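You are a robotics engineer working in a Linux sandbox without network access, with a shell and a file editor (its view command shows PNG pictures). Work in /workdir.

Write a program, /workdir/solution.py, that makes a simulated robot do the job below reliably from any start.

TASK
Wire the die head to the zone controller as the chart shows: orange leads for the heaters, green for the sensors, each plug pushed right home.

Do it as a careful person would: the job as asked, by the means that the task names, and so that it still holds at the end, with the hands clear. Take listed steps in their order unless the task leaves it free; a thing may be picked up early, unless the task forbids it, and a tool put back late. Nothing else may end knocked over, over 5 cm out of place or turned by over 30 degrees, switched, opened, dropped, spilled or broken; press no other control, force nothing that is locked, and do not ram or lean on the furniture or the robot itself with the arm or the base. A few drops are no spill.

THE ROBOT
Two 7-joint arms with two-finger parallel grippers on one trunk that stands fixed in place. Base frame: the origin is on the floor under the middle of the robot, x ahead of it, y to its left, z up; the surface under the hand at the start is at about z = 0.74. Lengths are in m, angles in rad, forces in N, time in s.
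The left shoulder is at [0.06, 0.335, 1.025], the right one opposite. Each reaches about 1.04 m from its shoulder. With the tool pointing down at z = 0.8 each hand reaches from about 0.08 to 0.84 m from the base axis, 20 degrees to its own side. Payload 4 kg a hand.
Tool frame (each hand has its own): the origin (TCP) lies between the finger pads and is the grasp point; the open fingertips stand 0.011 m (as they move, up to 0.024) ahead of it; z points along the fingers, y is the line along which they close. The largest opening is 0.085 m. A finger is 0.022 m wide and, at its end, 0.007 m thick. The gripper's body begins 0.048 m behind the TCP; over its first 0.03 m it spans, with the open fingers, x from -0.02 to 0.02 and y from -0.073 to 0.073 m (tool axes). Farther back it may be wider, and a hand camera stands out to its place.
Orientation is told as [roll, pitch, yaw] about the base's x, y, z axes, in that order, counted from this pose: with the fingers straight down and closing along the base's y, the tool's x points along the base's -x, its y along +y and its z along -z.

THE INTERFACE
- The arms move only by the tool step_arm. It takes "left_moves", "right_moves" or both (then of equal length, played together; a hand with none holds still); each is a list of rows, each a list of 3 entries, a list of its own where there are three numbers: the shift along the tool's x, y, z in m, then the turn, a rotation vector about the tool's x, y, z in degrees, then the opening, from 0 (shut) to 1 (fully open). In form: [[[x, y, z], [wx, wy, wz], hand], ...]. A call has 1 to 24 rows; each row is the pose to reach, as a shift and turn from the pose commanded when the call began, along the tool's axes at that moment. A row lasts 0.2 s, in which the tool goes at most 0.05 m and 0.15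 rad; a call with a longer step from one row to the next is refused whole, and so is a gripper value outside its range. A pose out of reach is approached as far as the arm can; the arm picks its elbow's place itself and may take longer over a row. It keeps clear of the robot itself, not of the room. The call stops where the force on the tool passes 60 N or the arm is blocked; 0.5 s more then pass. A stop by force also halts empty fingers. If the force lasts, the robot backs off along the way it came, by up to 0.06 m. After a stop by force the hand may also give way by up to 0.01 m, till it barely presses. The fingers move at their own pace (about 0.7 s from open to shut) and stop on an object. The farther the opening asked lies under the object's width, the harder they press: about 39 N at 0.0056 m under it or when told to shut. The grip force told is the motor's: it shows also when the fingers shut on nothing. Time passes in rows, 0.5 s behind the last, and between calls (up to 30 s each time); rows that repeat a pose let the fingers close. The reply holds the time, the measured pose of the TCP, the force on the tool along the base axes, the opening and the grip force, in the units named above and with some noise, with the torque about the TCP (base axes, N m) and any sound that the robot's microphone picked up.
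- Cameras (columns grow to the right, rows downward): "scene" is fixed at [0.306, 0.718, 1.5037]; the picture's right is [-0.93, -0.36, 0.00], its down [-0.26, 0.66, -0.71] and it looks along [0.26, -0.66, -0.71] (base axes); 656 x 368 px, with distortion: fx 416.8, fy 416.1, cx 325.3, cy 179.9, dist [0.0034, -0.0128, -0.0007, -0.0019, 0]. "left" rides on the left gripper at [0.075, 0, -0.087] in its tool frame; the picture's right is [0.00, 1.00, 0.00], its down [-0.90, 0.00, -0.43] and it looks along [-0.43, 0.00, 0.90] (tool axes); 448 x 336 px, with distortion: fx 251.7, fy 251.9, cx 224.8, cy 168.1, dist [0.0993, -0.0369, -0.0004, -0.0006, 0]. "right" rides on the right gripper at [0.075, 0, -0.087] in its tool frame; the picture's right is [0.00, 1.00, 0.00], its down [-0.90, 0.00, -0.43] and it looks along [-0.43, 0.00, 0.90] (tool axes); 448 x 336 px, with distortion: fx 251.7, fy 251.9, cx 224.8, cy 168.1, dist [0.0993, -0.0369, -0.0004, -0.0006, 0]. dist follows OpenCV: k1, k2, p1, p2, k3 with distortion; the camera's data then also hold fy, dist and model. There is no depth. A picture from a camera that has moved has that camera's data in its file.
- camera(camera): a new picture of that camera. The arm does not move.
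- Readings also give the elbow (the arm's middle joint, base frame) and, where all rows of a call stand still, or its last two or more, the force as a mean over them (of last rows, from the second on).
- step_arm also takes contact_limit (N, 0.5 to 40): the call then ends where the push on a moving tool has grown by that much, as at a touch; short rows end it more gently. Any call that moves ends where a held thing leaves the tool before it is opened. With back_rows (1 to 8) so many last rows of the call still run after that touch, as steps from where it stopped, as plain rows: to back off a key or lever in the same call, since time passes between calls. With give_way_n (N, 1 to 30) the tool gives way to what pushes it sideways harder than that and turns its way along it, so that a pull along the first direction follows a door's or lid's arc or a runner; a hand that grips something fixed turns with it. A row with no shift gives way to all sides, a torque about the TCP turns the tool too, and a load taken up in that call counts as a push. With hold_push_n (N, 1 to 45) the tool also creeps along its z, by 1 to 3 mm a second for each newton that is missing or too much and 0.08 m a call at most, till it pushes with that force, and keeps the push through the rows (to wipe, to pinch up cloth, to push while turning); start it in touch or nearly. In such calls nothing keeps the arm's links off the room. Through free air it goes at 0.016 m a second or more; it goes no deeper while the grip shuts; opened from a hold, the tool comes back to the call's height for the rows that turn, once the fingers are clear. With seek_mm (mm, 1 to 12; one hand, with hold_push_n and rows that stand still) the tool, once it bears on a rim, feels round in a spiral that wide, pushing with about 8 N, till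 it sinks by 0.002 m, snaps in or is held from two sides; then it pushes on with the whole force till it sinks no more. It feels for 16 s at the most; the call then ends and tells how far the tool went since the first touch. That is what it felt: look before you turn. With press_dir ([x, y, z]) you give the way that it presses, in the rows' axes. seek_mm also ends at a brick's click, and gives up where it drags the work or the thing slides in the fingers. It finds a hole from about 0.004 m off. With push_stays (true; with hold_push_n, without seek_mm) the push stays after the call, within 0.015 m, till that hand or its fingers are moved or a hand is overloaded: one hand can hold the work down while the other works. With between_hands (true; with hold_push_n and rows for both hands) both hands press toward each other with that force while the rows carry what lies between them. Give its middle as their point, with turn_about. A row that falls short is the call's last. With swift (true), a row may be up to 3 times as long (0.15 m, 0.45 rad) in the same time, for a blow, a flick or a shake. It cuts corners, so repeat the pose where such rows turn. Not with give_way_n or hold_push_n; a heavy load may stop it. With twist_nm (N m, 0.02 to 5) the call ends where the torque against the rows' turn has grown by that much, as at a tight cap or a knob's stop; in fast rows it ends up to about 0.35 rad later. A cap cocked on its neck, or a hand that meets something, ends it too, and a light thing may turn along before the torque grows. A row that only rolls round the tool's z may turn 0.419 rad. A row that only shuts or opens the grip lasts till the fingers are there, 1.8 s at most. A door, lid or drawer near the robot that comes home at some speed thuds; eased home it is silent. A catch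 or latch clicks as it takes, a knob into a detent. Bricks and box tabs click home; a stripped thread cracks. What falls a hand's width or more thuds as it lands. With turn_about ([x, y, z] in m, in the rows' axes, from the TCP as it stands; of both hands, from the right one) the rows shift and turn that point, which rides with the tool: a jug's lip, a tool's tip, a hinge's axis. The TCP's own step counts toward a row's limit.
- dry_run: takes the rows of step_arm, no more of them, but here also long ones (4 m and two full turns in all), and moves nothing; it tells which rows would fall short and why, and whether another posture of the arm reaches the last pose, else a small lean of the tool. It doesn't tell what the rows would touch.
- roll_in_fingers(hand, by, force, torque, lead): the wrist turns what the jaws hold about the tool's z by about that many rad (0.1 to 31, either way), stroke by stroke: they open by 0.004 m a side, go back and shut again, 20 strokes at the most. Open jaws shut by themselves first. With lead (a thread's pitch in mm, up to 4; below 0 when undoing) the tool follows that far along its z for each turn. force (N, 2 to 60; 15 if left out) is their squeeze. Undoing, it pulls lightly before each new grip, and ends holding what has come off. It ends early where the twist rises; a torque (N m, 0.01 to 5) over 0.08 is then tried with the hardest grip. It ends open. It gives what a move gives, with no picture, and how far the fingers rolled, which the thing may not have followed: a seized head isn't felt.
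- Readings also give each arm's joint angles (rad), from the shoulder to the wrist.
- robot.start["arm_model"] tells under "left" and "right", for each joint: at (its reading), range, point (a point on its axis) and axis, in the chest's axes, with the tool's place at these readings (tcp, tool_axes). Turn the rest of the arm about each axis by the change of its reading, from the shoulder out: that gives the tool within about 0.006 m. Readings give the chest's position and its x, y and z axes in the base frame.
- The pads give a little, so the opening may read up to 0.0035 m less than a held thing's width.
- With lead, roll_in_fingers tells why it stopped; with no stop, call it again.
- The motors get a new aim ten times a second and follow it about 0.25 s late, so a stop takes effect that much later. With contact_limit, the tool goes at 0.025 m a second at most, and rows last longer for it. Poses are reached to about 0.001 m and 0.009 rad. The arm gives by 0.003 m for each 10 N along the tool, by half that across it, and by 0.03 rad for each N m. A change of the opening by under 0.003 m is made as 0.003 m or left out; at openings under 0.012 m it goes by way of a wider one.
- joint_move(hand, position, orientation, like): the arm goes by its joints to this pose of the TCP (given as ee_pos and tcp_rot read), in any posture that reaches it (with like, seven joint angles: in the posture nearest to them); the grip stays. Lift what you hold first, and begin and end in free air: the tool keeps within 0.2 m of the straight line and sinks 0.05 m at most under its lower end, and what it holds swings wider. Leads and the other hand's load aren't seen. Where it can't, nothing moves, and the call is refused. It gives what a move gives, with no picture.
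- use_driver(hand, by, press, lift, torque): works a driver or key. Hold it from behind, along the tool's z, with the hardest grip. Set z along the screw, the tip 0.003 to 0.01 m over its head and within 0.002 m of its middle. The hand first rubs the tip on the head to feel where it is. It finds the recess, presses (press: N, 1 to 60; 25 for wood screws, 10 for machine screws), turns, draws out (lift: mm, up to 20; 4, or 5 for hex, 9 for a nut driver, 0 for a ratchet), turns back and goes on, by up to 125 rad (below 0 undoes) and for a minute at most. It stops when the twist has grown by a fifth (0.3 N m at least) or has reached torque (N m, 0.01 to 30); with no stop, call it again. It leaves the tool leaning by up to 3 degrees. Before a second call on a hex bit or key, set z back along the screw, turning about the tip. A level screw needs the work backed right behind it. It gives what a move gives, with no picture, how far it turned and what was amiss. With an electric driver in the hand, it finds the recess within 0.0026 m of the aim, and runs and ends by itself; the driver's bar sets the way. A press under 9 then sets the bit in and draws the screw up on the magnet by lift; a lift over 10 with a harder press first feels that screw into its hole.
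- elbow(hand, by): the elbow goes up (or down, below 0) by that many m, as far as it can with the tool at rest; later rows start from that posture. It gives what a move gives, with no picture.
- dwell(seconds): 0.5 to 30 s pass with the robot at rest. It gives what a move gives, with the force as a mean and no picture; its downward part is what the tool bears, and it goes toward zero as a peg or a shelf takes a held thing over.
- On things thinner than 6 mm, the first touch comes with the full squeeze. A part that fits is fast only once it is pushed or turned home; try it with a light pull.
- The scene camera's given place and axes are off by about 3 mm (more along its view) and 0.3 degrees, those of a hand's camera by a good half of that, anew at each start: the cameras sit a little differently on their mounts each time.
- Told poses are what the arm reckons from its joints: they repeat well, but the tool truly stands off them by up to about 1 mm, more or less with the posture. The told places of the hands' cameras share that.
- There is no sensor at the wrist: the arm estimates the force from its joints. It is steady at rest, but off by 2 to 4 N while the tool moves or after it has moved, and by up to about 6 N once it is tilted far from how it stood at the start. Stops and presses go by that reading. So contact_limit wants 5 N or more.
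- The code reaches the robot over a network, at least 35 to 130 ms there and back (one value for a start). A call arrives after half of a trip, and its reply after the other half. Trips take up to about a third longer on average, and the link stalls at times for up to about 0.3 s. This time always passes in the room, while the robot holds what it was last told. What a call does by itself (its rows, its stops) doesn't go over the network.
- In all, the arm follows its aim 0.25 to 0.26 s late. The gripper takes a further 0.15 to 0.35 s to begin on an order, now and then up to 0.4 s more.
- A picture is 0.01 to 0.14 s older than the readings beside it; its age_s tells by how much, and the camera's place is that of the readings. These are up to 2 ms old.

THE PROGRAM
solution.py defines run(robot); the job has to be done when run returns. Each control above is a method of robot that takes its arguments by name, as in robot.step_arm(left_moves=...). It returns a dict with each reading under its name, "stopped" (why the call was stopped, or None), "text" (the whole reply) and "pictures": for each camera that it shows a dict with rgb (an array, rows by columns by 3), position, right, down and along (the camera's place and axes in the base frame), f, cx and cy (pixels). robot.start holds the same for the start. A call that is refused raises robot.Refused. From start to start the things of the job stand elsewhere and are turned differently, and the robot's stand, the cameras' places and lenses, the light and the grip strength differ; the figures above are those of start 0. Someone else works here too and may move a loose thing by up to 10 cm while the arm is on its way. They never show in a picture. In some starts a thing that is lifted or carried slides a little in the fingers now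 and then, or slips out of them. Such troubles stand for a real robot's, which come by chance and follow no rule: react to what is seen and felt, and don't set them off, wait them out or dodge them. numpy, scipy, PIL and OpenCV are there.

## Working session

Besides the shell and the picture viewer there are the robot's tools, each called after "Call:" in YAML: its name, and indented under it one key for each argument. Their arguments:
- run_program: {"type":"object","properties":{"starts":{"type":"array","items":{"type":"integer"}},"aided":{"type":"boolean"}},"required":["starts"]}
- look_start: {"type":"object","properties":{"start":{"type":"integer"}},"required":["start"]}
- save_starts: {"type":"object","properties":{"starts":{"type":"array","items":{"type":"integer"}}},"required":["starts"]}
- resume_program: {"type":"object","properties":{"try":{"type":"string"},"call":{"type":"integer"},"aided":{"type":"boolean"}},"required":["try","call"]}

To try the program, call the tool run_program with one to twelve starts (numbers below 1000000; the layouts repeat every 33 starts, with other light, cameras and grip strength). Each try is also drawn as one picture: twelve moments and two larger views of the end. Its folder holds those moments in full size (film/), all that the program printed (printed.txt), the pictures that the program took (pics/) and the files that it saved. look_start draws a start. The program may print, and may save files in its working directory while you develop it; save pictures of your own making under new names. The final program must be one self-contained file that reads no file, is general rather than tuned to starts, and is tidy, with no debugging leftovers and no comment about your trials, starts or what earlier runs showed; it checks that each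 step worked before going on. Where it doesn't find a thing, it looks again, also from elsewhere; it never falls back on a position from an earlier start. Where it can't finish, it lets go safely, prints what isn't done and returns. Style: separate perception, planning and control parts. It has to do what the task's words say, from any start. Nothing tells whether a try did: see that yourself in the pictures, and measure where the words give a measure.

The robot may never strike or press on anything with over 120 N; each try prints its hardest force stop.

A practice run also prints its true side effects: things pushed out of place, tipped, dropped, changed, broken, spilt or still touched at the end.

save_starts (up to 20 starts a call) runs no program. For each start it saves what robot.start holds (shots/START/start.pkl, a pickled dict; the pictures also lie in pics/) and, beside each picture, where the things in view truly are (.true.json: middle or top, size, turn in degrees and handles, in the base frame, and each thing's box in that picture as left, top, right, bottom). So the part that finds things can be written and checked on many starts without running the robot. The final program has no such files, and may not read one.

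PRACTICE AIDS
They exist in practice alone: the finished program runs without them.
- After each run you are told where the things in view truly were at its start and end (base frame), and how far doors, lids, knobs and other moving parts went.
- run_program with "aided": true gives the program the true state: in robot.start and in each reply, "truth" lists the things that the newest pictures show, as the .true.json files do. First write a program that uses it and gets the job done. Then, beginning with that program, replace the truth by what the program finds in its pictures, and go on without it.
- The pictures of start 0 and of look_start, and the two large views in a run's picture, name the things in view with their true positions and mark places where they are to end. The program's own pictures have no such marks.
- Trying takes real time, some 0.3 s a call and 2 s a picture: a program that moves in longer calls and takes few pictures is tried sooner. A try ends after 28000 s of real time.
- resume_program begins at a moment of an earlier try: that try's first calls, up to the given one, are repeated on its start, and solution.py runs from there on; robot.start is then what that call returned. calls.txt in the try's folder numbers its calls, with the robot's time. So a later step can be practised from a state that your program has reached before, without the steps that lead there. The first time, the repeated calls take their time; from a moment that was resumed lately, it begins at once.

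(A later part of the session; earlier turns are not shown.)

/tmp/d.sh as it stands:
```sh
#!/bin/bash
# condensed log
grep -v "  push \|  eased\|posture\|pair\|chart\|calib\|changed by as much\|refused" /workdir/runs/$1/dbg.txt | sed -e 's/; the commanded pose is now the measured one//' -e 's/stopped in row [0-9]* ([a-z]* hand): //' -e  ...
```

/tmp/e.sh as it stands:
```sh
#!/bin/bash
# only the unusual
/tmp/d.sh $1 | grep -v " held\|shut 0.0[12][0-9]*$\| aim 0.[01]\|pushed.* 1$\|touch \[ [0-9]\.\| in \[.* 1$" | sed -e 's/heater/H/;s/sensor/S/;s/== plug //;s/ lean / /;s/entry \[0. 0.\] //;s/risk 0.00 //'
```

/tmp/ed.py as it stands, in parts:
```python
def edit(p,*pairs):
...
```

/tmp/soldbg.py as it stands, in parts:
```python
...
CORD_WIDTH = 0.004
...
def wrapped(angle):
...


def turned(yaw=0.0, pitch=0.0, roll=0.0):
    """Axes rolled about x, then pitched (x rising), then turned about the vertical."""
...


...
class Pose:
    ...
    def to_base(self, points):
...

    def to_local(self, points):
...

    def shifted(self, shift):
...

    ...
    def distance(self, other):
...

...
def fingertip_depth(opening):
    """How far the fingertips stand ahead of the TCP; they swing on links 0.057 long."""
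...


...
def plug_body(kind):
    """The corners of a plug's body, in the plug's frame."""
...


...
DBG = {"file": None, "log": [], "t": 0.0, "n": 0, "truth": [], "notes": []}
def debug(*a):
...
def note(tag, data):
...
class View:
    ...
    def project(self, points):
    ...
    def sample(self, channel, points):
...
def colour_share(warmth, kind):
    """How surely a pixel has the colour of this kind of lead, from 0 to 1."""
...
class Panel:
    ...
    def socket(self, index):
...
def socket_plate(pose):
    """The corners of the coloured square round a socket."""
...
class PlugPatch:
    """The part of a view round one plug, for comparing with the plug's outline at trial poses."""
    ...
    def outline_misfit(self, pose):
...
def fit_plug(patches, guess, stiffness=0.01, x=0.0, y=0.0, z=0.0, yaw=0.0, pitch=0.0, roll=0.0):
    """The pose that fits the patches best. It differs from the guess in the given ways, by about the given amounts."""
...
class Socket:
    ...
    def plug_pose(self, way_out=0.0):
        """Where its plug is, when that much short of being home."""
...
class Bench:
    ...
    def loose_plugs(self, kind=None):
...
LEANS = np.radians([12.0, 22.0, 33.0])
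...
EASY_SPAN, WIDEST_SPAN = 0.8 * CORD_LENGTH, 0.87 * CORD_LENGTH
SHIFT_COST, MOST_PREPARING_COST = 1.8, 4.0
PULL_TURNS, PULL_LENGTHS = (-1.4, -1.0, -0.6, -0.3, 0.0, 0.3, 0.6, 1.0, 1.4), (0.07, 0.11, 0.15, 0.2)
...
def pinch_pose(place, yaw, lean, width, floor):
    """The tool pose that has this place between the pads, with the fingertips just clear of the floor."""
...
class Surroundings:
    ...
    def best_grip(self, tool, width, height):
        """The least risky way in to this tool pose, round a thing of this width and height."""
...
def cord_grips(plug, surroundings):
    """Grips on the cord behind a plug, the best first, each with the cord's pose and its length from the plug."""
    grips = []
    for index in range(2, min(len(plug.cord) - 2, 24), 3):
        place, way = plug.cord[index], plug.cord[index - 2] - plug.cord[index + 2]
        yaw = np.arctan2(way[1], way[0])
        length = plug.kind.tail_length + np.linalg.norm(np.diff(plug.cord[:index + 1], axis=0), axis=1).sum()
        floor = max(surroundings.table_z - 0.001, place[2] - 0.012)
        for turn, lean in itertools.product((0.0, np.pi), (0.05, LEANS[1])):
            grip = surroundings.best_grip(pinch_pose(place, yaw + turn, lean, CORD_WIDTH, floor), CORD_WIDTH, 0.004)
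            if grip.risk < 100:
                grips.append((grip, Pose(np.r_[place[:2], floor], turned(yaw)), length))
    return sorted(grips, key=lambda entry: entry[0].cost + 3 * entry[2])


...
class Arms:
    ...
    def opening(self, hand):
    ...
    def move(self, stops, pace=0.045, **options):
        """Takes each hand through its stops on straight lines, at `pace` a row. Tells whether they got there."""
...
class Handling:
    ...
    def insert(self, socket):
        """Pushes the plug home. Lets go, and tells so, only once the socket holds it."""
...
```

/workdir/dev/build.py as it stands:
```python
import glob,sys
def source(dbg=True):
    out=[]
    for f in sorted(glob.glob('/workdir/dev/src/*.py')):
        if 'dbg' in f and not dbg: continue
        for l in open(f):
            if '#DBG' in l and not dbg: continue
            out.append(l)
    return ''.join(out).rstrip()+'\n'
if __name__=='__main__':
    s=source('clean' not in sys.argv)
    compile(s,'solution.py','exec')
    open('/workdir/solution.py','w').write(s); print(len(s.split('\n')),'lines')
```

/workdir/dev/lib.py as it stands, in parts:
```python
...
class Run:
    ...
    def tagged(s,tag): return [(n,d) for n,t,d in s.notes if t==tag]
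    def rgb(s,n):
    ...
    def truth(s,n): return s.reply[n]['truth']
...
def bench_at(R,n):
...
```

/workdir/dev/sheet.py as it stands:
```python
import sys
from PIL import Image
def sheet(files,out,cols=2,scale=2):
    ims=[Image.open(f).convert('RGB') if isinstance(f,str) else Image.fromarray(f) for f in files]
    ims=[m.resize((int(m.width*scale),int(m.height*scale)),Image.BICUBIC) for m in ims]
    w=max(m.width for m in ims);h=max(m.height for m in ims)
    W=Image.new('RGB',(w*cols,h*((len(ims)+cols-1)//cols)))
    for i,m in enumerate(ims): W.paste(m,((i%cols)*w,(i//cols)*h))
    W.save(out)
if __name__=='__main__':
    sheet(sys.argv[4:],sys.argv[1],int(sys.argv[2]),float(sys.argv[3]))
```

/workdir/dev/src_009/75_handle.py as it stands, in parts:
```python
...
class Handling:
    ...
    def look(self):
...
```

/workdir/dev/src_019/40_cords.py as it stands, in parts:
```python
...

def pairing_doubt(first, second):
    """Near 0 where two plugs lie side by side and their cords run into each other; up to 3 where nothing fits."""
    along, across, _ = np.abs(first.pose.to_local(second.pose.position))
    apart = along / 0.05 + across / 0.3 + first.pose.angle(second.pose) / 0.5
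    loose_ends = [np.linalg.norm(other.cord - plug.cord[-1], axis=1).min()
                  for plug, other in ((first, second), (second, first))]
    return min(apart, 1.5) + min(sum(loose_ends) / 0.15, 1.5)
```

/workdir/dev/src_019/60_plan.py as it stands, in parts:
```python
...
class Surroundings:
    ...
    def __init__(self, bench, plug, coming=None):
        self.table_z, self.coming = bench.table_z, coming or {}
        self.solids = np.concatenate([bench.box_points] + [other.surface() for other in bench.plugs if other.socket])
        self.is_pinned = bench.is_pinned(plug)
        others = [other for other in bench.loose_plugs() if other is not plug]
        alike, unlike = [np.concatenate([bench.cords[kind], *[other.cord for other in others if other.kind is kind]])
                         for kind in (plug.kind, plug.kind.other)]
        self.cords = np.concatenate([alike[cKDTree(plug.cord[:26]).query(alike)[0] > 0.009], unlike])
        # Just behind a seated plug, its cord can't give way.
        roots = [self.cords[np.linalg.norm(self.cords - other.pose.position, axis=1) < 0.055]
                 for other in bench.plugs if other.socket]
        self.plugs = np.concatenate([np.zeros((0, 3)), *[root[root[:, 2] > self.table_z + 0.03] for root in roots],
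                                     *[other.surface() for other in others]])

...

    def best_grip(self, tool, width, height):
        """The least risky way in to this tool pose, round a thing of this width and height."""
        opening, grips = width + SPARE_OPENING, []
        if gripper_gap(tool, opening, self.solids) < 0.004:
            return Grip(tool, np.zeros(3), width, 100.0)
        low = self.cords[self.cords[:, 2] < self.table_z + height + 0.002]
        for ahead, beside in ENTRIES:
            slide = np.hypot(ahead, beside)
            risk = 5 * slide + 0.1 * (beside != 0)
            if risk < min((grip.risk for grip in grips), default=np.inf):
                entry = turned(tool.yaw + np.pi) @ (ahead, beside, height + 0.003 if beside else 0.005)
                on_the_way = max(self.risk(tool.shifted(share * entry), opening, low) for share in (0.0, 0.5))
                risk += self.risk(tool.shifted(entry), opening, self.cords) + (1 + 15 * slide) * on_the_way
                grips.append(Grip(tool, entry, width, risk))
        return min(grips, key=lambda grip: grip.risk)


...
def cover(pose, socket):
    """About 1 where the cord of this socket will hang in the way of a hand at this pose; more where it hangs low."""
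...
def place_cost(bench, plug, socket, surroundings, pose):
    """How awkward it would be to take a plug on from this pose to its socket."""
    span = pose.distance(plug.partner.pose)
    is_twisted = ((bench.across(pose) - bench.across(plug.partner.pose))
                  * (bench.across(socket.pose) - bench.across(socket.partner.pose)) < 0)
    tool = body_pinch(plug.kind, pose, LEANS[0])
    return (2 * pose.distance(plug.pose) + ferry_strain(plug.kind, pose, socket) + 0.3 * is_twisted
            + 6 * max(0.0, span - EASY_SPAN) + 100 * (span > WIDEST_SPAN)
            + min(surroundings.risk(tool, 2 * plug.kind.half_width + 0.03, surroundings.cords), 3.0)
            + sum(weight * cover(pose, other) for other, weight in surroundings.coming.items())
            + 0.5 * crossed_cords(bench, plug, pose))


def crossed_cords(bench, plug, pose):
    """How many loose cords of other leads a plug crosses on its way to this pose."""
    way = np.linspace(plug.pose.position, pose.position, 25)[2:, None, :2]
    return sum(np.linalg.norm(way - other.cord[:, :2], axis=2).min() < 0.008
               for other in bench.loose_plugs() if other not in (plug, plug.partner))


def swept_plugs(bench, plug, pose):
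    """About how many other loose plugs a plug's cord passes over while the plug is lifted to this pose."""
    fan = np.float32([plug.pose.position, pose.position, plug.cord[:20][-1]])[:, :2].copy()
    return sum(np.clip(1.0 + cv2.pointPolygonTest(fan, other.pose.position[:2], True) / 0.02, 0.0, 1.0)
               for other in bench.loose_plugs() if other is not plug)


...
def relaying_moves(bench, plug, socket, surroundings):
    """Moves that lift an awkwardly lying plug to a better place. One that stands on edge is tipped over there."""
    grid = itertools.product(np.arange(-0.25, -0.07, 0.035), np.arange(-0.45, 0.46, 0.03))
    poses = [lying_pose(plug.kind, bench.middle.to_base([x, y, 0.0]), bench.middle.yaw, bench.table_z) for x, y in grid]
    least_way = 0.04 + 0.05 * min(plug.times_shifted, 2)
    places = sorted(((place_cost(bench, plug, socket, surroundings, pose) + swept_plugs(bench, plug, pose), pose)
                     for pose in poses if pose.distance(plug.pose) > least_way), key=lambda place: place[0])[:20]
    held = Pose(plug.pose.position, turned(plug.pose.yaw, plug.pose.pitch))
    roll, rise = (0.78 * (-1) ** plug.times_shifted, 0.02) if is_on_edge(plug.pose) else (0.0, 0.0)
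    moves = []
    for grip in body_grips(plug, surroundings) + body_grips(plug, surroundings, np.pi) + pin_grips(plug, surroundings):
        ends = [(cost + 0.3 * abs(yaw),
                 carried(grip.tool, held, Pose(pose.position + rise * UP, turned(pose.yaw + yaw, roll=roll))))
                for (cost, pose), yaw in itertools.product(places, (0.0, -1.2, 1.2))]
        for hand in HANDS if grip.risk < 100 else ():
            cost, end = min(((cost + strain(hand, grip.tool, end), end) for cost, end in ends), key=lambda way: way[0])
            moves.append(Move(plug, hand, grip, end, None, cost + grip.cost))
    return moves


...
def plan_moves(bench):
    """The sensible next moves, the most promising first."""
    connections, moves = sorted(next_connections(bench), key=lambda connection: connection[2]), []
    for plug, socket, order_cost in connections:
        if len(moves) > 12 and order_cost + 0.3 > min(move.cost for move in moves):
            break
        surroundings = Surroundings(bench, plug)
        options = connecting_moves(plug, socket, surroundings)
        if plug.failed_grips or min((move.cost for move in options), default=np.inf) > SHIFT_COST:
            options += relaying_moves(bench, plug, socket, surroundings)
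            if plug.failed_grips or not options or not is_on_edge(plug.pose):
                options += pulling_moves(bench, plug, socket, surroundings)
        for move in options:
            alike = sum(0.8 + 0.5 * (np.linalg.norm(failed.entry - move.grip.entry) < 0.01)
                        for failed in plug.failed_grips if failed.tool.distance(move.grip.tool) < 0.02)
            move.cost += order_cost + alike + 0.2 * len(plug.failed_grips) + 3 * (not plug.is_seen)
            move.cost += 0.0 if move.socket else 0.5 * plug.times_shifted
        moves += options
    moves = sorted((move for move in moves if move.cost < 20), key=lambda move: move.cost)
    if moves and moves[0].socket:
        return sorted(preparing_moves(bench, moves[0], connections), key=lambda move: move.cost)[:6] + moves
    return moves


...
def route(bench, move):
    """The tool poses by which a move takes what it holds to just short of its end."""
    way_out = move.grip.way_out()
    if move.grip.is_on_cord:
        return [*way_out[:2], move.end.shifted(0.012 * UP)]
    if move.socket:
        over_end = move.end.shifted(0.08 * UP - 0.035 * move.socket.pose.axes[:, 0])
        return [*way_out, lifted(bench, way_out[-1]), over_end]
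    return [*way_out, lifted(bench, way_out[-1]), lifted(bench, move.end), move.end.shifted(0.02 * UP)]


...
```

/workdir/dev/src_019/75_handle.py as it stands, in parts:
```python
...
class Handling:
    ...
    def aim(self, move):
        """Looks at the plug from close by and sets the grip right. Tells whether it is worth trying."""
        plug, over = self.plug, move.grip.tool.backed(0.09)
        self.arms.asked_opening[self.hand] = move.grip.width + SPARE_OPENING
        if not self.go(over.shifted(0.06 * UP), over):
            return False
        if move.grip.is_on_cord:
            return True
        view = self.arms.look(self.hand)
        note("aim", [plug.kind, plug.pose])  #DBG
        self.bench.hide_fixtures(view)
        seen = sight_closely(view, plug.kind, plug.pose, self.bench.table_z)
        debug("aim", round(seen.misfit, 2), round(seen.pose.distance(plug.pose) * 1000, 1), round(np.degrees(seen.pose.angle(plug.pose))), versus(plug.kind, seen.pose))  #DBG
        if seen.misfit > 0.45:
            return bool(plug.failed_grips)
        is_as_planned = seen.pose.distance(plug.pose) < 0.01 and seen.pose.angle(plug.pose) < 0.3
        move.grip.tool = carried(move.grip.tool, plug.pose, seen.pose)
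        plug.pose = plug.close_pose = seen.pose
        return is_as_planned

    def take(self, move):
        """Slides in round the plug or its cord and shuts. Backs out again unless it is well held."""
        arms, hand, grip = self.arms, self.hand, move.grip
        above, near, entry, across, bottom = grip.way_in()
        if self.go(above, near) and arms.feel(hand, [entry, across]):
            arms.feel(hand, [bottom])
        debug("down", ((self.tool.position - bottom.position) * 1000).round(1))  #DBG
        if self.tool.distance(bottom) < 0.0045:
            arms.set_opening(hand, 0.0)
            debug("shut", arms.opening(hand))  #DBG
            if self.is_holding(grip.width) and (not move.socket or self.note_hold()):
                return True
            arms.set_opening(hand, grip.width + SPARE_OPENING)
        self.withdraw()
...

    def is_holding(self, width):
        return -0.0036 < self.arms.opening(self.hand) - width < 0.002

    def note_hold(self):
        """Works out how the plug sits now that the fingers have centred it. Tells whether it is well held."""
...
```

```bash
cd /workdir; cat > /tmp/e1.py <<'EOF'
import sys; sys.path.insert(0,'/tmp')
from ed import *
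edit('60_plan.py',
("SHIFT_COST, MOST_PREPARING_COST = 1.8, 4.0","SHIFT_COST, MOST_PREPARING_COST = 1.8, 3.4"),
("""        floor = max(surroundings.table_z - 0.001, place[2] - 0.012)
        for turn, lean in itertools.product((0.0, np.pi), (0.05, LEANS[1])):
            grip = surroundings.best_grip(pinch_pose(place, yaw + turn, lean, CORD_WIDTH, floor), CORD_WIDTH, 0.004)
""","""        floor = max(surroundings.table_z - 0.001, place[2] - 0.02)
        for turn, lean in itertools.product((0.0, np.pi), (0.05, LEANS[1])):
            tool = pinch_pose(place, yaw + turn, lean, CORD_WIDTH, floor)
            grip = surroundings.best_grip(tool, CORD_WIDTH, place[2] - floor + CORD_WIDTH / 2)
"""),
)
EOF
python3 /tmp/e1.py; cat > /tmp/cg.py <<'EOF'
import sys; sys.path.insert(0,'/workdir/dev')
from lib import *
import soldbg,glob,re; soldbg.DBG['file']='off'
for d in sorted(glob.glob('/workdir/runs/01[59]_start*')):
    name=d.split('/')[-1]; L=open(d+'/dbg.txt').read().split('\n')
    if not any('CORD' in l for l in L): continue
    R=Run(name)
    for i,l in enumerate(L):
        if 'CORD' in l and '== plug' in l:
            n=int(re.search(r'#(\d+)',l).group(1))
            mv=[m for k,m in R.tagged('move') if k==n+1]
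            if not mv: continue
            idx,hand,tool,entry,end=mv[0]
            b=bench_at(R,n); p=b.plugs[idx]
            tip=tool.to_base([0,0,fingertip_depth(0.004)])
            j=np.argmin(np.linalg.norm((p.cord-tip)[:,:2],axis=1))
            sh=next((x.split()[-1] for x in L[i+1:i+6] if 'shut' in x),None)
            e=(turned(-tool.yaw-np.pi)@entry*1000).round()
            print(name[:3],name[9:],p.kind.name[0],'j',j,'cordz %.0f tipz %.0f'%((p.cord[j,2]-b.table_z)*1000,(tip[2]-b.table_z)*1000),'yaw %.0f'%np.degrees(wrapped(2*tool.yaw)/2),e+0,sh,'MISS' if sh and float(sh)<0.001 else '')
EOF
python3 /tmp/cg.py
```

```text
015 0 s j 5 cordz 5 tipz 1 yaw -2 [0. 0. 5.] 0.0032 
015 0 s j 14 cordz 3 tipz 1 yaw -1 [0. 0. 5.] 0.0023 
015 10 s j 11 cordz 3 tipz 1 yaw 0 [-15.   0.   5.] 0.003 
015 11 h j 2 cordz 6 tipz 1 yaw 17 [0. 0. 5.] 0.0027 
015 11 s j 8 cordz 3 tipz 1 yaw 12 [0. 0. 5.] 0.0027 
015 11 s j 14 cordz 7 tipz 4 yaw -15 [0. 0. 5.] 0.0264 
015 11 s j 20 cordz 13 tipz 2 yaw -46 [0. 0. 5.] 0.0015 
015 11 s j 2 cordz 7 tipz 1 yaw -20 [0. 0. 5.] 0.0027 
015 11 s j 8 cordz 13 tipz 3 yaw -45 [-30.   0.   5.] 0.0027 
015 11 s j 2 cordz 4 tipz 1 yaw -22 [-30.   0.   5.] 0.0032 
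015 12 s j 5 cordz 3 tipz 1 yaw 8 [  0. -45.   7.] 0.0037 
015 12 h j 2 cordz 9 tipz 1 yaw 24 [-30.  25.   7.] 0.0 MISS
015 12 h j 2 cordz 20 tipz 10 yaw 18 [-30.  25.   7.] 0.0 MISS
015 12 h j 2 cordz 19 tipz 9 yaw 20 [-30.   0.   5.] 0.0033 
015 16 s j 2 cordz 8 tipz 1 yaw 6 [0. 0. 5.] 0.0028 
015 16 s j 14 cordz 21 tipz 11 yaw 88 [-60.   0.   5.] 0.0 MISS
015 16 s j 2 cordz 9 tipz 1 yaw 14 [0. 0. 5.] 0.0028 
015 16 s j 17 cordz 10 tipz 1 yaw 89 [0. 0. 5.] 0.0031 
015 16 s j 14 cordz 6 tipz 1 yaw -84 [0. 0. 5.] 0.0028 
015 16 s j 14 cordz 61 tipz 51 yaw 67 [-45.   0.   5.] 0.0025 
015 16 s j 8 cordz 43 tipz 33 yaw 75 [0. 0. 5.] 0.0028 
015 16 h j 8 cordz 4 tipz 1 yaw -10 [0. 0. 5.] 0.0031 
015 16 h j 5 cordz 3 tipz 1 yaw 16 [0. 0. 5.] 0.0031 
015 17 s j 5 cordz 5 tipz 1 yaw 18 [0. 0. 5.] 0.0037 
015 17 h j 2 cordz 6 tipz 4 yaw 17 [0. 0. 5.] 0.0031 
015 35 h j 2 cordz 6 tipz 4 yaw -5 [-30.   0.   5.] 0.0027 
015 39 s j 11 cordz 8 tipz 1 yaw 45 [0. 0. 5.] 0.0033 
015 39 s j 2 cordz 9 tipz 1 yaw -3 [0. 0. 5.] 0.0026 
015 39 h j 5 cordz 7 tipz 1 yaw 7 [  0. -45.   7.] 0.0033 
015 39 h j 5 cordz 4 tipz 1 yaw -10 [0. 0. 5.] 0.0033 
015 39 s j 8 cordz 4 tipz 1 yaw 4 [0. 0. 5.] 0.0017 
015 40 s j 11 cordz 2 tipz 4 yaw 36 [0. 0. 5.] 0.0025 
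015 40 s j 2 cordz 5 tipz 1 yaw 55 [0. 0. 5.] 0.0027 
015 40 h j 5 cordz 5 tipz 1 yaw 22 [0. 0. 5.] 0.0032 
015 52 s j 8 cordz 3 tipz 1 yaw -33 [-45.   0.   5.] 0.0028 
019 36 h j 5 cordz 28 tipz 17 yaw 83 [-30.  25.   7.] 0.0 MISS
019 36 h j 11 cordz 37 tipz 27 yaw 82 [ 0. 25.  7.] 0.0 MISS
019 36 h j 11 cordz 38 tipz 28 yaw 86 [ 0. 45.  7.] 0.0 MISS
019 36 h j 14 cordz 39 tipz 28 yaw 78 [-80.   0.   5.] 0.0 MISS
019 36 h j 23 cordz 27 tipz 16 yaw 70 [-30.  45.   7.] 0.0012 
019 37 h j 8 cordz 2 tipz 1 yaw 0 [0. 0. 5.] 0.003 
019 37 s j 17 cordz 4 tipz 1 yaw -31 [0. 0. 5.] 0.003 
019 42 s j 11 cordz 3 tipz 1 yaw 8 [-30. -25.   7.] 0.0032 
019 44 s j 14 cordz 4 tipz 1 yaw 18 [-45.   0.   5.] 0.0029 
019 44 s j 2 cordz 9 tipz 1 yaw -78 [ 0. 45.  7.] 0.0036 
019 44 s j 5 cordz 16 tipz 5 yaw -12 [0. 0. 5.] 0.0029 
019 44 s j 8 cordz 6 tipz 4 yaw 53 [-100.    0.    5.] 0.0 MISS
019 44 s j 5 cordz 12 tipz 5 yaw -44 [0. 0. 5.] 0.0029 
019 46 s j 5 cordz 5 tipz 1 yaw 9 [0. 0. 5.] 0.0032 
019 46 h j 14 cordz 3 tipz 1 yaw 21 [0. 0. 5.] 0.0029 
019 47 s j 5 cordz 4 tipz 1 yaw 31 [0. 0. 5.] 0.0032 
019 47 h j 2 cordz 6 tipz 1 yaw 16 [0. 0. 5.] 0.0023 
019 49 s j 2 cordz 7 tipz 1 yaw -5 [0. 0. 5.] 0.0029 
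019 49 s j 5 cordz 6 tipz 1 yaw -28 [0. 0. 5.] 0.0036 
019 72 h j 5 cordz 6 tipz 1 yaw -11 [0. 0. 5.] 0.0032 
019 72 s j 8 cordz 3 tipz 1 yaw 2 [0. 0. 5.] 0.0032 
019 73 s j 2 cordz 10 tipz 1 yaw 62 [  0. -45.   7.] 0.0 MISS
019 73 s j 2 cordz 5 tipz 4 yaw 9 [  0. -45.   7.] 0.0028 
019 73 s j 11 cordz 22 tipz 12 yaw 83 [0. 0. 5.] 0.0004 MISS
019 73 s j 17 cordz 23 tipz 13 yaw -71 [-60. -45.   7.] 0.0 MISS
019 73 s j 20 cordz 6 tipz 1 yaw -26 [0. 0. 5.] 0.0024 
019 73 h j 5 cordz 5 tipz 1 yaw 22 [0. 0. 5.] 0.0032 
019 85 s j 2 cordz 6 tipz 1 yaw -5 [0. 0. 5.] 0.0032 
019 85 s j 5 cordz 5 tipz 1 yaw 47 [ 0. 25.  7.] 0.0032 
```

```bash
cd /workdir; cat > /tmp/e2.py <<'EOF'
import sys; sys.path.insert(0,'/tmp')
from ed import *
edit('60_plan.py',
("""        # Just behind a seated plug, its cord can't give way.
""","""        self.cords_from_above = cKDTree(self.cords[:, :2])
        # Just behind a seated plug, its cord can't give way.
"""),
("""    def best_grip(self, tool, width, height):
""","""    def crossings(self, start, end):
        \"\"\"How many cords lie across the straight way between these places.\"\"\"
        way = np.linspace(start[:2], end[:2], int(np.linalg.norm(end - start) / 0.004))[6:]
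        return ndimage.label(self.cords_from_above.query(way)[0] < 0.006)[1]

    def best_grip(self, tool, width, height):
"""),
("""            + sum(weight * cover(pose, other) for other, weight in surroundings.coming.items())
            + 0.5 * crossed_cords(bench, plug, pose))


def crossed_cords(bench, plug, pose):
    \"\"\"How many loose cords of other leads a plug crosses on its way to this pose.\"\"\"
    way = np.linspace(plug.pose.position, pose.position, 25)[2:, None, :2]
    return sum(np.linalg.norm(way - other.cord[:, :2], axis=2).min() < 0.008
               for other in bench.loose_plugs() if other not in (plug, plug.partner))
""","""            + sum(weight * cover(pose, other) for other, weight in surroundings.coming.items())
            + 0.4 * surroundings.crossings(plug.pose.position, pose.position))
"""),
("""def swept_plugs(bench, plug, pose):
    \"\"\"About how many other loose plugs a plug's cord passes over while the plug is lifted to this pose.\"\"\"
    fan = np.float32([plug.pose.position, pose.position, plug.cord[:20][-1]])[:, :2].copy()
    return sum(np.clip(1.0 + cv2.pointPolygonTest(fan, other.pose.position[:2], True) / 0.02, 0.0, 1.0)
               for other in bench.loose_plugs() if other is not plug)
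""","""def tangling(bench, plug, surroundings, pose):
    \"\"\"The cost of the plugs and cords over which a plug draws its own cord while it is lifted to this pose.\"\"\"
    fan = np.float32([plug.pose.position, pose.position, plug.cord[:20][-1]])[:, :2].copy()
    swept = sum(np.clip(1.0 + cv2.pointPolygonTest(fan, other.pose.position[:2], True) / 0.02, 0.0, 1.0)
                for other in bench.loose_plugs() if other is not plug)
    return (swept + 0.8 * surroundings.crossings(plug.pose.position, pose.position)
            + 6 * max(0.0, pose.distance(plug.pose) - 0.2))
"""),
("""    grid = itertools.product(np.arange(-0.25, -0.07, 0.035), np.arange(-0.45, 0.46, 0.03))
""","""    grid = itertools.product(np.arange(-0.25, -0.1, 0.035), np.arange(-0.45, 0.46, 0.03))
"""),
("""    places = sorted(((place_cost(bench, plug, socket, surroundings, pose) + swept_plugs(bench, plug, pose), pose)
                     for pose in poses if pose.distance(plug.pose) > least_way), key=lambda place: place[0])[:20]
""","""    places = [(place_cost(bench, plug, socket, surroundings, pose) + tangling(bench, plug, surroundings, pose), pose)
              for pose in poses if pose.distance(plug.pose) > least_way]
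    places = sorted(places, key=lambda place: place[0])[:20]
"""),
("""            move.cost += order_cost + alike + 0.2 * len(plug.failed_grips) + 3 * (not plug.is_seen)
            move.cost += 0.0 if move.socket else 0.5 * plug.times_shifted
""","""            move.cost += order_cost + alike + 0.2 * len(plug.failed_grips) + 3 * (not plug.is_seen)
            move.cost += 0.6 * alike if move.socket else 0.5 * min(plug.times_shifted, 2)
"""),
)
edit('40_cords.py',
("""def pairing_doubt(first, second):
""","""def cord_beside(view, kind, tool):
    \"\"\"How far along a tool's y a close view shows the nearest cord of this kind; None where it shows none.\"\"\"
    sides = np.arange(-0.024, 0.025, 0.001)
    lines = tool.to_base([[(x, y, 0.015) for x in np.linspace(-0.008, 0.008, 9)] for y in sides])
    shares = ndimage.gaussian_filter(colour_share(view.sample(view.warmth, lines), kind).mean(axis=1), 1.5)
    return min(sides[(shares > 0.3) & (shares == ndimage.maximum_filter(shares, 5))], key=abs, default=None)


def pairing_doubt(first, second):
"""))
edit('75_handle.py',
("""        \"\"\"Looks at the plug from close by and sets the grip right. Tells whether it is worth trying.\"\"\"
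""","""        \"\"\"Looks at the plug or its cord from close by and sets the grip right. Tells whether it is worth trying.\"\"\"
"""),
("""        if move.grip.is_on_cord:
            return True
        view = self.arms.look(self.hand)
        note("aim", [plug.kind, plug.pose])  #DBG
""","""        view = self.arms.look(self.hand)
        if move.grip.is_on_cord:
            beside = cord_beside(view, plug.kind, move.grip.tool)
            debug("cord aim", beside)  #DBG
            move.grip.tool = move.grip.tool.shifted((beside or 0.0) * move.grip.tool.axes[:, 1])
            return beside is not None or bool(plug.failed_grips)
        note("aim", [plug.kind, plug.pose])  #DBG
"""),
("""            if self.is_holding(grip.width) and (not move.socket or self.note_hold()):
                return True
""","""            # A plug that is hard to get at may be shifted even when it is held askew.
            spare = 0.006 if self.plug.failed_grips and not grip.is_on_cord else 0.002
            if self.note_hold() if move.socket else self.is_holding(grip.width, spare):
                return True
"""),
("""    def is_holding(self, width):
        return -0.0036 < self.arms.opening(self.hand) - width < 0.002
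""","""    def is_holding(self, width, spare=0.002):
        return -0.0036 < self.arms.opening(self.hand) - width < spare
"""),
)
EOF
python3 /tmp/e2.py; python3 dev/build.py; sed -i 's/^soldbg.MOST_PREPARING_COST=7/#/' /tmp/prep.py; (python3 /tmp/prep.py 019_start44 019_start36 019_start42 019_start73 019_start85 019_start47 > /tmp/p1.txt &  python3 /tmp/prep.py 019_start37 019_start45 019_start46 019_start49 019_start50 019_start72 > /tmp/p2.txt; wait); cat /tmp/p1.txt /tmp/p2.txt
```

```text
2001 lines
019_start44 30 2.7s 4h+0.11>2l12(0.0/0.5) <= 11s-0.02>[-0.26 -0.06]l12(0.0/1.5)x-0.07
019_start44 54 1.2s 11s-0.02>3l12(0.0/0.5) <= 4h+0.11>[-0.22  0.15]r12(0.0/1.4)x-0.12
019_start36 103 1.5s 10s-0.02>3l12(0.0/0.5) <= 0h+0.12>[-0.12  0.06]l12(0.0/2.6)x-0.05
019_start42 30 2.2s 9s-0.02>7r12(0.0/0.5) <= 0h+0.12>CORD[-0.31  0.11]r3(0.0/1.8)x-0.10
019_start42 54 5.0s 9s-0.02>7r12(0.0/0.5) <= 11s+0.16>[-0.19  0.15]r22(0.0/2.0)x-0.07
019_start42 78 1.5s 0h+0.06>6r12(0.0/0.5) <= 9s-0.02>[-0.26 -0.03]l12(0.0/1.3)x-0.17
019_start42 102 0.9s 0h+0.06>6r12(0.0/0.5) <= 11s+0.15>[-0.22  0.18]r12(0.0/2.1)x-0.18
019_start73 30 0.9s 2h+0.12>4r12(0.0/0.6) <= 5h-0.19>[-0.22 -0.24]l12(0.0/1.5)x-0.13
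019_start73 128 1.8s 11s+0.11>7l12e0,25(0.2/1.0) <= 10s-0.04>[-0.15 -0.12]l12(0.0/2.4)x-0.11
019_start73 245 4.1s 8s-0.12>9r12e20,0(0.1/0.7) <= 10s-0.00>CORD[-0.15 -0.08]l22e0,-45(0.3/3.3)x-0.07
019_start85 30 3.9s 2h+0.07>2l12(0.0/0.5) <= 10s+0.18>[-0.19  0.21]r12(0.0/1.2)x-0.08
019_start85 54 2.9s 2h+0.07>2l12(0.0/0.5) <= 9s-0.01>CORD[-0.29 -0.13]l3(0.0/2.9)x-0.15
019_start47 30 1.5s 10s-0.01>3l12(0.0/0.5) <= 2h+0.12>[-0.22  0.15]r12(0.0/2.1)x-0.12
019_start47 135 2.8s 3h-0.17>4r22(0.0/0.6) <= 4h+0.04>[-0.22  0.06]r12(0.0/2.2)x-0.10
019_start47 160 1.6s 3h-0.17>4r22(0.0/0.6) <= 7s-0.21>PIN[-0.15 -0.21]r0(0.3/2.6)x-0.14
019_start47 296 1.1s 5h-0.26>10r12(0.0/-4.5) <= 6s-0.16>CORD[-0.28 -0.25]r3(0.0/2.8)x-0.18
019_start37 30 2.3s 9s-0.11>7r12(0.0/0.5) <= 2h+0.12>[-0.19  0.15]r12(0.0/2.5)x-0.09
019_start37 53 1.5s 9s-0.11>7r12(0.0/0.5) <= 2h+0.12>[-0.19  0.15]r12(0.0/2.5)x-0.09
019_start45 30 1.9s 10s-0.12>7r12(0.0/0.5) <= 8s+0.17>[-0.22  0.18]r12(0.0/1.3)x-0.04
019_start45 54 1.5s 4h+0.04>6r12(0.0/0.5) <= 11s-0.03>[-0.26 -0.09]l12(0.0/2.0)x-0.09
019_start46 30 3.1s 4h+0.04>6l12(0.0/0.5) <= 8s+0.17>[-0.26  0.15]r12(0.0/1.4)x-0.09
019_start46 55 2.1s 4h+0.04>6l12(0.0/0.5) <= 9s-0.02>[-0.26 -0.09]l12(0.0/3.0)x-0.06
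019_start46 305 4.0s 8s+0.15>9r12(0.0/1.1) <= 6s+0.25>PIN[-0.15  0.24]l0(0.3/2.0)x-0.12
019_start49 31 2.5s 5h+0.02>6l12(0.0/0.5) <= 10s+0.16>[-0.23  0.18]r22(0.0/1.5)x-0.05
019_start49 55 1.5s 5h+0.02>6l12(0.0/0.5) <= 11s-0.00>CORD[-0.31  0.01]r3(0.0/3.4)x-0.16
019_start49 381 2.3s 8s+0.25>1l12(0.0/0.4) <= 10s+0.10>CORD[-0.31  0.18]r3(0.0/2.3)x-0.20
019_start50 30 1.0s 11s-0.02>3l12(0.0/0.5) <= 0h+0.12>[-0.26  0.15]r12(0.0/2.0)x-0.06
019_start50 126 1.5s 8s+0.26>1l12(0.0/0.5) <= 1h-0.21>[-0.15 -0.15]r12(0.0/1.7)x-0.05
019_start72 30 4.8s 8s-0.03>7l12(0.0/0.6) <= 4h+0.11>[-0.26  0.15]r12(0.0/1.5)x-0.05
```

```bash
cd /workdir; cat /tmp/tr.py; python3 /tmp/tr.py 019_start42 1 | tail -30; /tmp/e.sh 019_start42 | tail -42
```

```text
import sys; sys.path.insert(0,'/workdir/dev')
from lib import *
R=Run(sys.argv[1]); k=int(sys.argv[2]); S=R.panels[k//6].socket(k%6); last=None
for n in R.cams:
    T=[t for t in R.truth(n) if t['name'].endswith('plug') and np.linalg.norm(S.to_local(t['centre'])-(-0.015,0,0))<0.015]
    if T:
        t=T[0]; s=(tuple(t['centre']),t['yaw'],t.get('tilt'))
        if s!=last: print(n,np.round(S.to_local(t['centre'])*1000,1),{k:v for k,v in t.items() if k not in('centre','name','box','boxes')} if last is None else (t['yaw'],t.get('tilt')))
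        last=s
504 [-9.6 -1.4 -0.6] {'size': [0.025, 0.014, 0.051], 'yaw': -90.0, 'tilt': 90, 'foot_top_z': [0.783, 0.797]}
534 [-11.6  -3.4  -0.6] (-85.0, 90)
#350 SEEK 5 [ 4.3 -0.1 0.1] 0
#373 9 S [-0.251 -0.031] 1 -> 9 right 12 cost 0.61
#396 pushed [ 1.9 -0.3 -0.1] [-21. -2. 3.] 0
#401 WIGGLE 21.0 [0.1 0.3 0.2] [-20. -2. 4.]
#403 pushed [0.5 0.2 0.1] [-22. -2. 3.] 0
#406 in [ 7.3 -0.9 -1.3] 0
#410 THUMB S socket 2 of the die head 7.3 [-0.4 -0.8 -0.1] 0.0107
#416 WIGGLE 21.0 [ 6.7 0.1 -0.4] [-20. -2. 4.]
#437 7 S [-0.171 0.067] 27 -> [-0.224 -0.03 ] left 0 PIN risk 0.30 cost -3.31
#464 moved 7 [-0.25 -0.03] [-0.26 -0.01] -23 0.12 
#464 7 S [-0.261 -0.015] -23 -> 1 left 12 entry [-30. -25.] risk 1.88 cost -0.62
#474 CORRECT 2.5
#483 touch [11.4 0.1 -1. ] [1. 1. 0.]
#484 SEEK 5 [ 4.6 -0.2 -0.3] 0
#487 pushed [-0.3 0.7 -1.3] [-20. 1. 4.] 0
#493 WIGGLE 21.0 [ 1. 0.1 -0.3] [-20. -0. 3.]
#511 11 S [-0.067 0.114] 11 -> 7 right 33 risk 1.00 cost 2.69
#524 TUG [0.6 2.4 0.4]
#525 TUG [ 0.8 2.8 -0.4]
#526 TUG [0.8 3.5 0.1]
#531 FAILED
#541 10 S [-0.081 0.247] 34 -> 3 right 33 entry [-30. 0.] risk 0.15 cost 3.66
#584 11 S [-0.066 0.115] 14 -> [-0.236 0.047] left 3 entry [-30. -25.] CORD risk 0.30 cost 0.01
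#592 shut 0.0032
#609 moved 11 [-0.14 0.11] [-0.12 0.079 ] 29 0.06 
#609 11 S [-0.13 0.079] 29 -> 7 right 12 risk 1.00 cost -2.26
#633 pushed [ 2. 0. -0.2] [-20. -1. 1.] 0
#640 WIGGLE 21.0 [0.3 0. 0.2] [-20. -3. 2.]
#644 pushed [ 0.8 -0.1 0.1] [-22. -2. 2.] 0
#647 in [ 5.8 -0.7 -1. ] 0
#651 THUMB S socket 1 of the die head 5.8 [-0.8 0.1 0.4] 0.0107
#656 WIGGLE 21.0 [ 6. 1.5 -1.4] [-20. -2. 4.]
#675 3 H [0.02 0.357] -11 -> 0 left 33 entry [ 0. 25.] risk 0.23 cost 1.43
#716 5 H [0.038 0.441] -3 -> 8 left 22 cost -4.30
#739 pushed [ 2.9 -0.1 -0.1] [-20. 2. 2.] 0
#747 WIGGLE 21.0 [ 0.8 0.2 -0.2] [-19. 4. 2.]
#768 inspect [[0.1, 0.6, 0.7, -0.3, 1.3, -0.1], [-0.2, -0.8, 0.0, 0.2, 0.3, -0.0]]
#768 inspect [[7.4, -0.1, 0.2, -0.0, 0.1, -0.5], [-0.2, 0.2, 0.1, 0.5, 0.4, 0.1]]
#772 THUMB H socket 1 of the die head 7.3 [ 0.1 -0.1 -0.5] 0.0105
#778 WIGGLE 21.0 [ 4.8 0.6 -0.9] [-20. -3. 2.]
#803 inspect [[0.1, 0.4, 0.7, -0.3, 0.9, -0.2], [-0.3, -0.7, -0.0, 0.2, 0.3, -0.2]]
#803 inspect [[0.0, 0.0, 0.2, -0.0, 0.2, -0.4], [0.3, 0.0, -0.1, 0.3, 0.2, 0.1]]
```

```bash
cd /workdir; cat > /tmp/fin.py <<'EOF'
import sys; sys.path.insert(0,'/workdir/dev')
from lib import *
import glob
for a in sys.argv[1:]:
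  for d in sorted(glob.glob('/workdir/runs/'+a)):
    R=Run(d.split('/')[-1]); out=[]
    for k in range(12):
        S=R.panels[k//6].socket(k%6); last=None
        for n in R.cams[::-1]:
            T=[t for t in R.truth(n) if t['name'].endswith('plug') and np.linalg.norm(S.to_local(t['centre'])-(-0.015,0,0))<0.015]
            if T: last=T[0]; break
        out.append('%d,%d/%d'%(round(last['centre'][0]*1000),round(last['centre'][1]*1000),last['yaw']+90) if last else '-')
    print(d[-11:],' '.join(out))
EOF
python3 /tmp/fin.py '019_*'; python3 /tmp/mos.py 019_start42 800,801 2>&1 | tail -3; cat /tmp/mos.py
```

```text
019_start36 - 652,179/-1 652,133/0 652,87/0 652,41/0 - 652,-95/0 652,-141/0 652,-187/0 652,-233/0 652,-279/0 -
019_start37 602,375/0 602,329/0 602,283/0 602,237/0 602,191/0 - 602,55/0 602,9/0 602,-37/0 602,-83/0 602,-129/0 602,-175/0
019_start42 702,275/0 701,227/5 702,183/0 703,137/0 702,91/0 702,45/0 702,-45/0 702,-91/0 702,-137/0 702,-183/-1 702,-229/0 702,-275/0
019_start44 652,275/0 653,229/0 652,183/0 652,137/0 651,90/2 - 652,-45/0 650,-93/5 652,-136/-2 - 652,-229/-1 -
019_start45 652,225/0 652,179/0 652,133/0 652,87/0 652,41/0 - 652,-95/0 652,-141/0 652,-187/0 652,-233/0 652,-279/0 -
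019_start46 652,325/0 653,279/0 652,233/0 652,187/0 652,141/0 - 652,5/0 652,-41/0 652,-87/0 652,-133/0 652,-179/0 -
019_start47 702,275/0 703,229/0 702,183/0 703,137/0 702,91/0 - 702,-45/0 702,-91/0 702,-137/0 702,-183/0 702,-229/0 -
019_start49 652,325/0 653,279/0 652,233/0 653,187/0 652,141/0 - 652,5/0 652,-41/0 652,-87/0 652,-133/0 652,-179/0 -
019_start50 702,225/0 702,179/0 702,133/0 702,87/0 702,41/0 - 702,-95/0 702,-141/0 702,-187/0 702,-233/0 702,-279/0 -
019_start72 552,225/0 552,179/0 552,133/0 553,87/0 552,41/0 - 552,-95/0 552,-141/0 552,-187/-1 552,-233/0 552,-279/0 -
019_start73 652,325/0 652,279/0 652,233/0 653,187/0 652,141/0 - 652,5/0 652,-41/-1 652,-87/0 652,-133/0 652,-179/0 -
019_start85 652,225/0 653,179/0 652,133/0 652,87/0 652,41/0 - 652,-95/0 652,-141/0 652,-187/0 652,-233/0 652,-279/0 -
import sys; sys.path.insert(0,'/workdir/dev')
from lib import *
R=Run(sys.argv[1]); mid=R.panels[0].pose.toward(R.panels[1].pose,.5).position
S=R.tagged('survey'); want=list(map(int,sys.argv[2].split(','))) if len(sys.argv)>2 else [n for n,d in S]
step=float(sys.argv[3]) if len(sys.argv)>3 else 0.0018
ims=[]; yw=0.54; x1=0.1
def px(p): p=np.atleast_2d(p); return np.c_[(yw-(p[:,1]-mid[1]))/step,(x1-(p[:,0]-mid[0]))/step]
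for w in want:
    n,d=min(S,key=lambda s:abs(s[0]-w))
    cams=[c for c in R.cams if c<=n][-d[0]:]
    im=mosaic([R.view(c) for c in cams[:6]],mid,step,x0=-0.35,x1=x1,yw=yw)
    ov=np.full_like(im,40)
    for k,pts in enumerate(d[2]):
        o=np.argsort(pts[:,2]); q=px(pts[o]).astype(int); ok=(q[:,0]>=0)&(q[:,0]<im.shape[1]-1)&(q[:,1]>=0)&(q[:,1]<im.shape[0]-1)
        col=cv2.applyColorMap((np.clip((pts[o,2]-0.74)/0.08,0,1)*225+30).astype(np.uint8)[:,None],cv2.COLORMAP_TURBO)[:,0,::-1] if len(pts) else np.zeros((0,3))
        for dx in(0,1):
            for dy in (0,1): ov[q[ok,1]+dy,q[ok,0]+dx]=col[ok]
    for i,(kind,pose,sock,cord,seen,partner) in enumerate(d[1]):
        h=cv2.convexHull(px(pose.to_base(np.r_[plug_body(kind),[[0.026,0,0]]])).astype(np.int32))
        cv2.polylines(ov,[h],True,(255,0,0) if not seen and sock is None else (255,150,0) if kind is HEATER else (0,255,0),1)
        cv2.putText(ov,str(i),tuple(px(pose.position)[0].astype(int)+(6,-6)),0,.4,(255,255,255))
        if sock is None and cord is not None: cv2.polylines(ov,[px(cord).astype(np.int32)],False,(255,255,255),1)
    cv2.putText(im,str(n),(3,14),0,.5,(255,255,0)); ims.append(np.hstack([im,ov]))
Image.fromarray(np.vstack(ims)).save('/workdir/v/a.png')
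```

```bash
cd /workdir; cat > /tmp/ins.py <<'EOF'
import sys; sys.path.insert(0,'/workdir/dev')
from lib import *
import soldbg; soldbg.DBG['file']='off'
R=Run(sys.argv[1]); n=R.tagged('inspect')[-1][0]; b=bench_at(R,n); ims=[]
for c,S in zip([c for c in R.cams if c<=n][-2:],(b.sockets[:6],b.sockets[6:])):
    v=R.view(c); im=cv2.resize(v.rgb.astype(np.uint8),None,fx=4,fy=4,interpolation=cv2.INTER_CUBIC)
    ys=[]
    for s in S:
        v.cover(socket_plate(s.pose)); patch=PlugPatch(v,s.kind,s.plug_pose().position)
        st=fit_plug([patch],s.plug_pose(),x=0.003); ak=fit_plug([patch],st,x=0.003,y=0.002,yaw=0.1)
        print((s.plug_pose().to_local(ak.position)*1000).round(1),round(np.degrees(ak.yaw-s.pose.yaw),1),round(patch.outline_misfit(st),3),round(patch.outline_misfit(ak),3))
        h=cv2.convexHull((((v.project(s.plug_pose().to_base(plug_body(s.kind)))+0.5)*4-0.5)*8).astype(np.int32)); cv2.polylines(im,[h],True,(255,255,0),1,cv2.LINE_AA,3); ys.append(h[:,0,1].mean()/8)
    y=int(np.mean(ys)); ims.append(im[y-170:y+200])
Image.fromarray(np.vstack(ims)).save('v/a.png')
EOF
python3 /tmp/ins.py 019_start42
```

```text
[-0.2 -0.3  0. ] 0.5 0.039 0.036
[-0.8 -0.7  0. ] 3.7 0.049 0.026
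[-0.7 -0.   0. ] -0.1 0.065 0.065
[0.2 0.2 0. ] 0.6 0.02 0.019
[-1.   0.3  0. ] 2.3 0.058 0.055
[ 0.2 -0.2  0. ] 1.1 0.026 0.024
[-0.2  0.3  0. ] -2.8 0.071 0.064
[-0.1  0.   0. ] -1.4 0.031 0.029
[-0.3 -0.1  0. ] -0.4 0.07 0.07
[-0.   0.3  0. ] 0.7 0.029 0.027
[-0.3  0.2  0. ] 1.3 0.055 0.054
[0.4 0.1 0. ] 0.2 0.019 0.019
```

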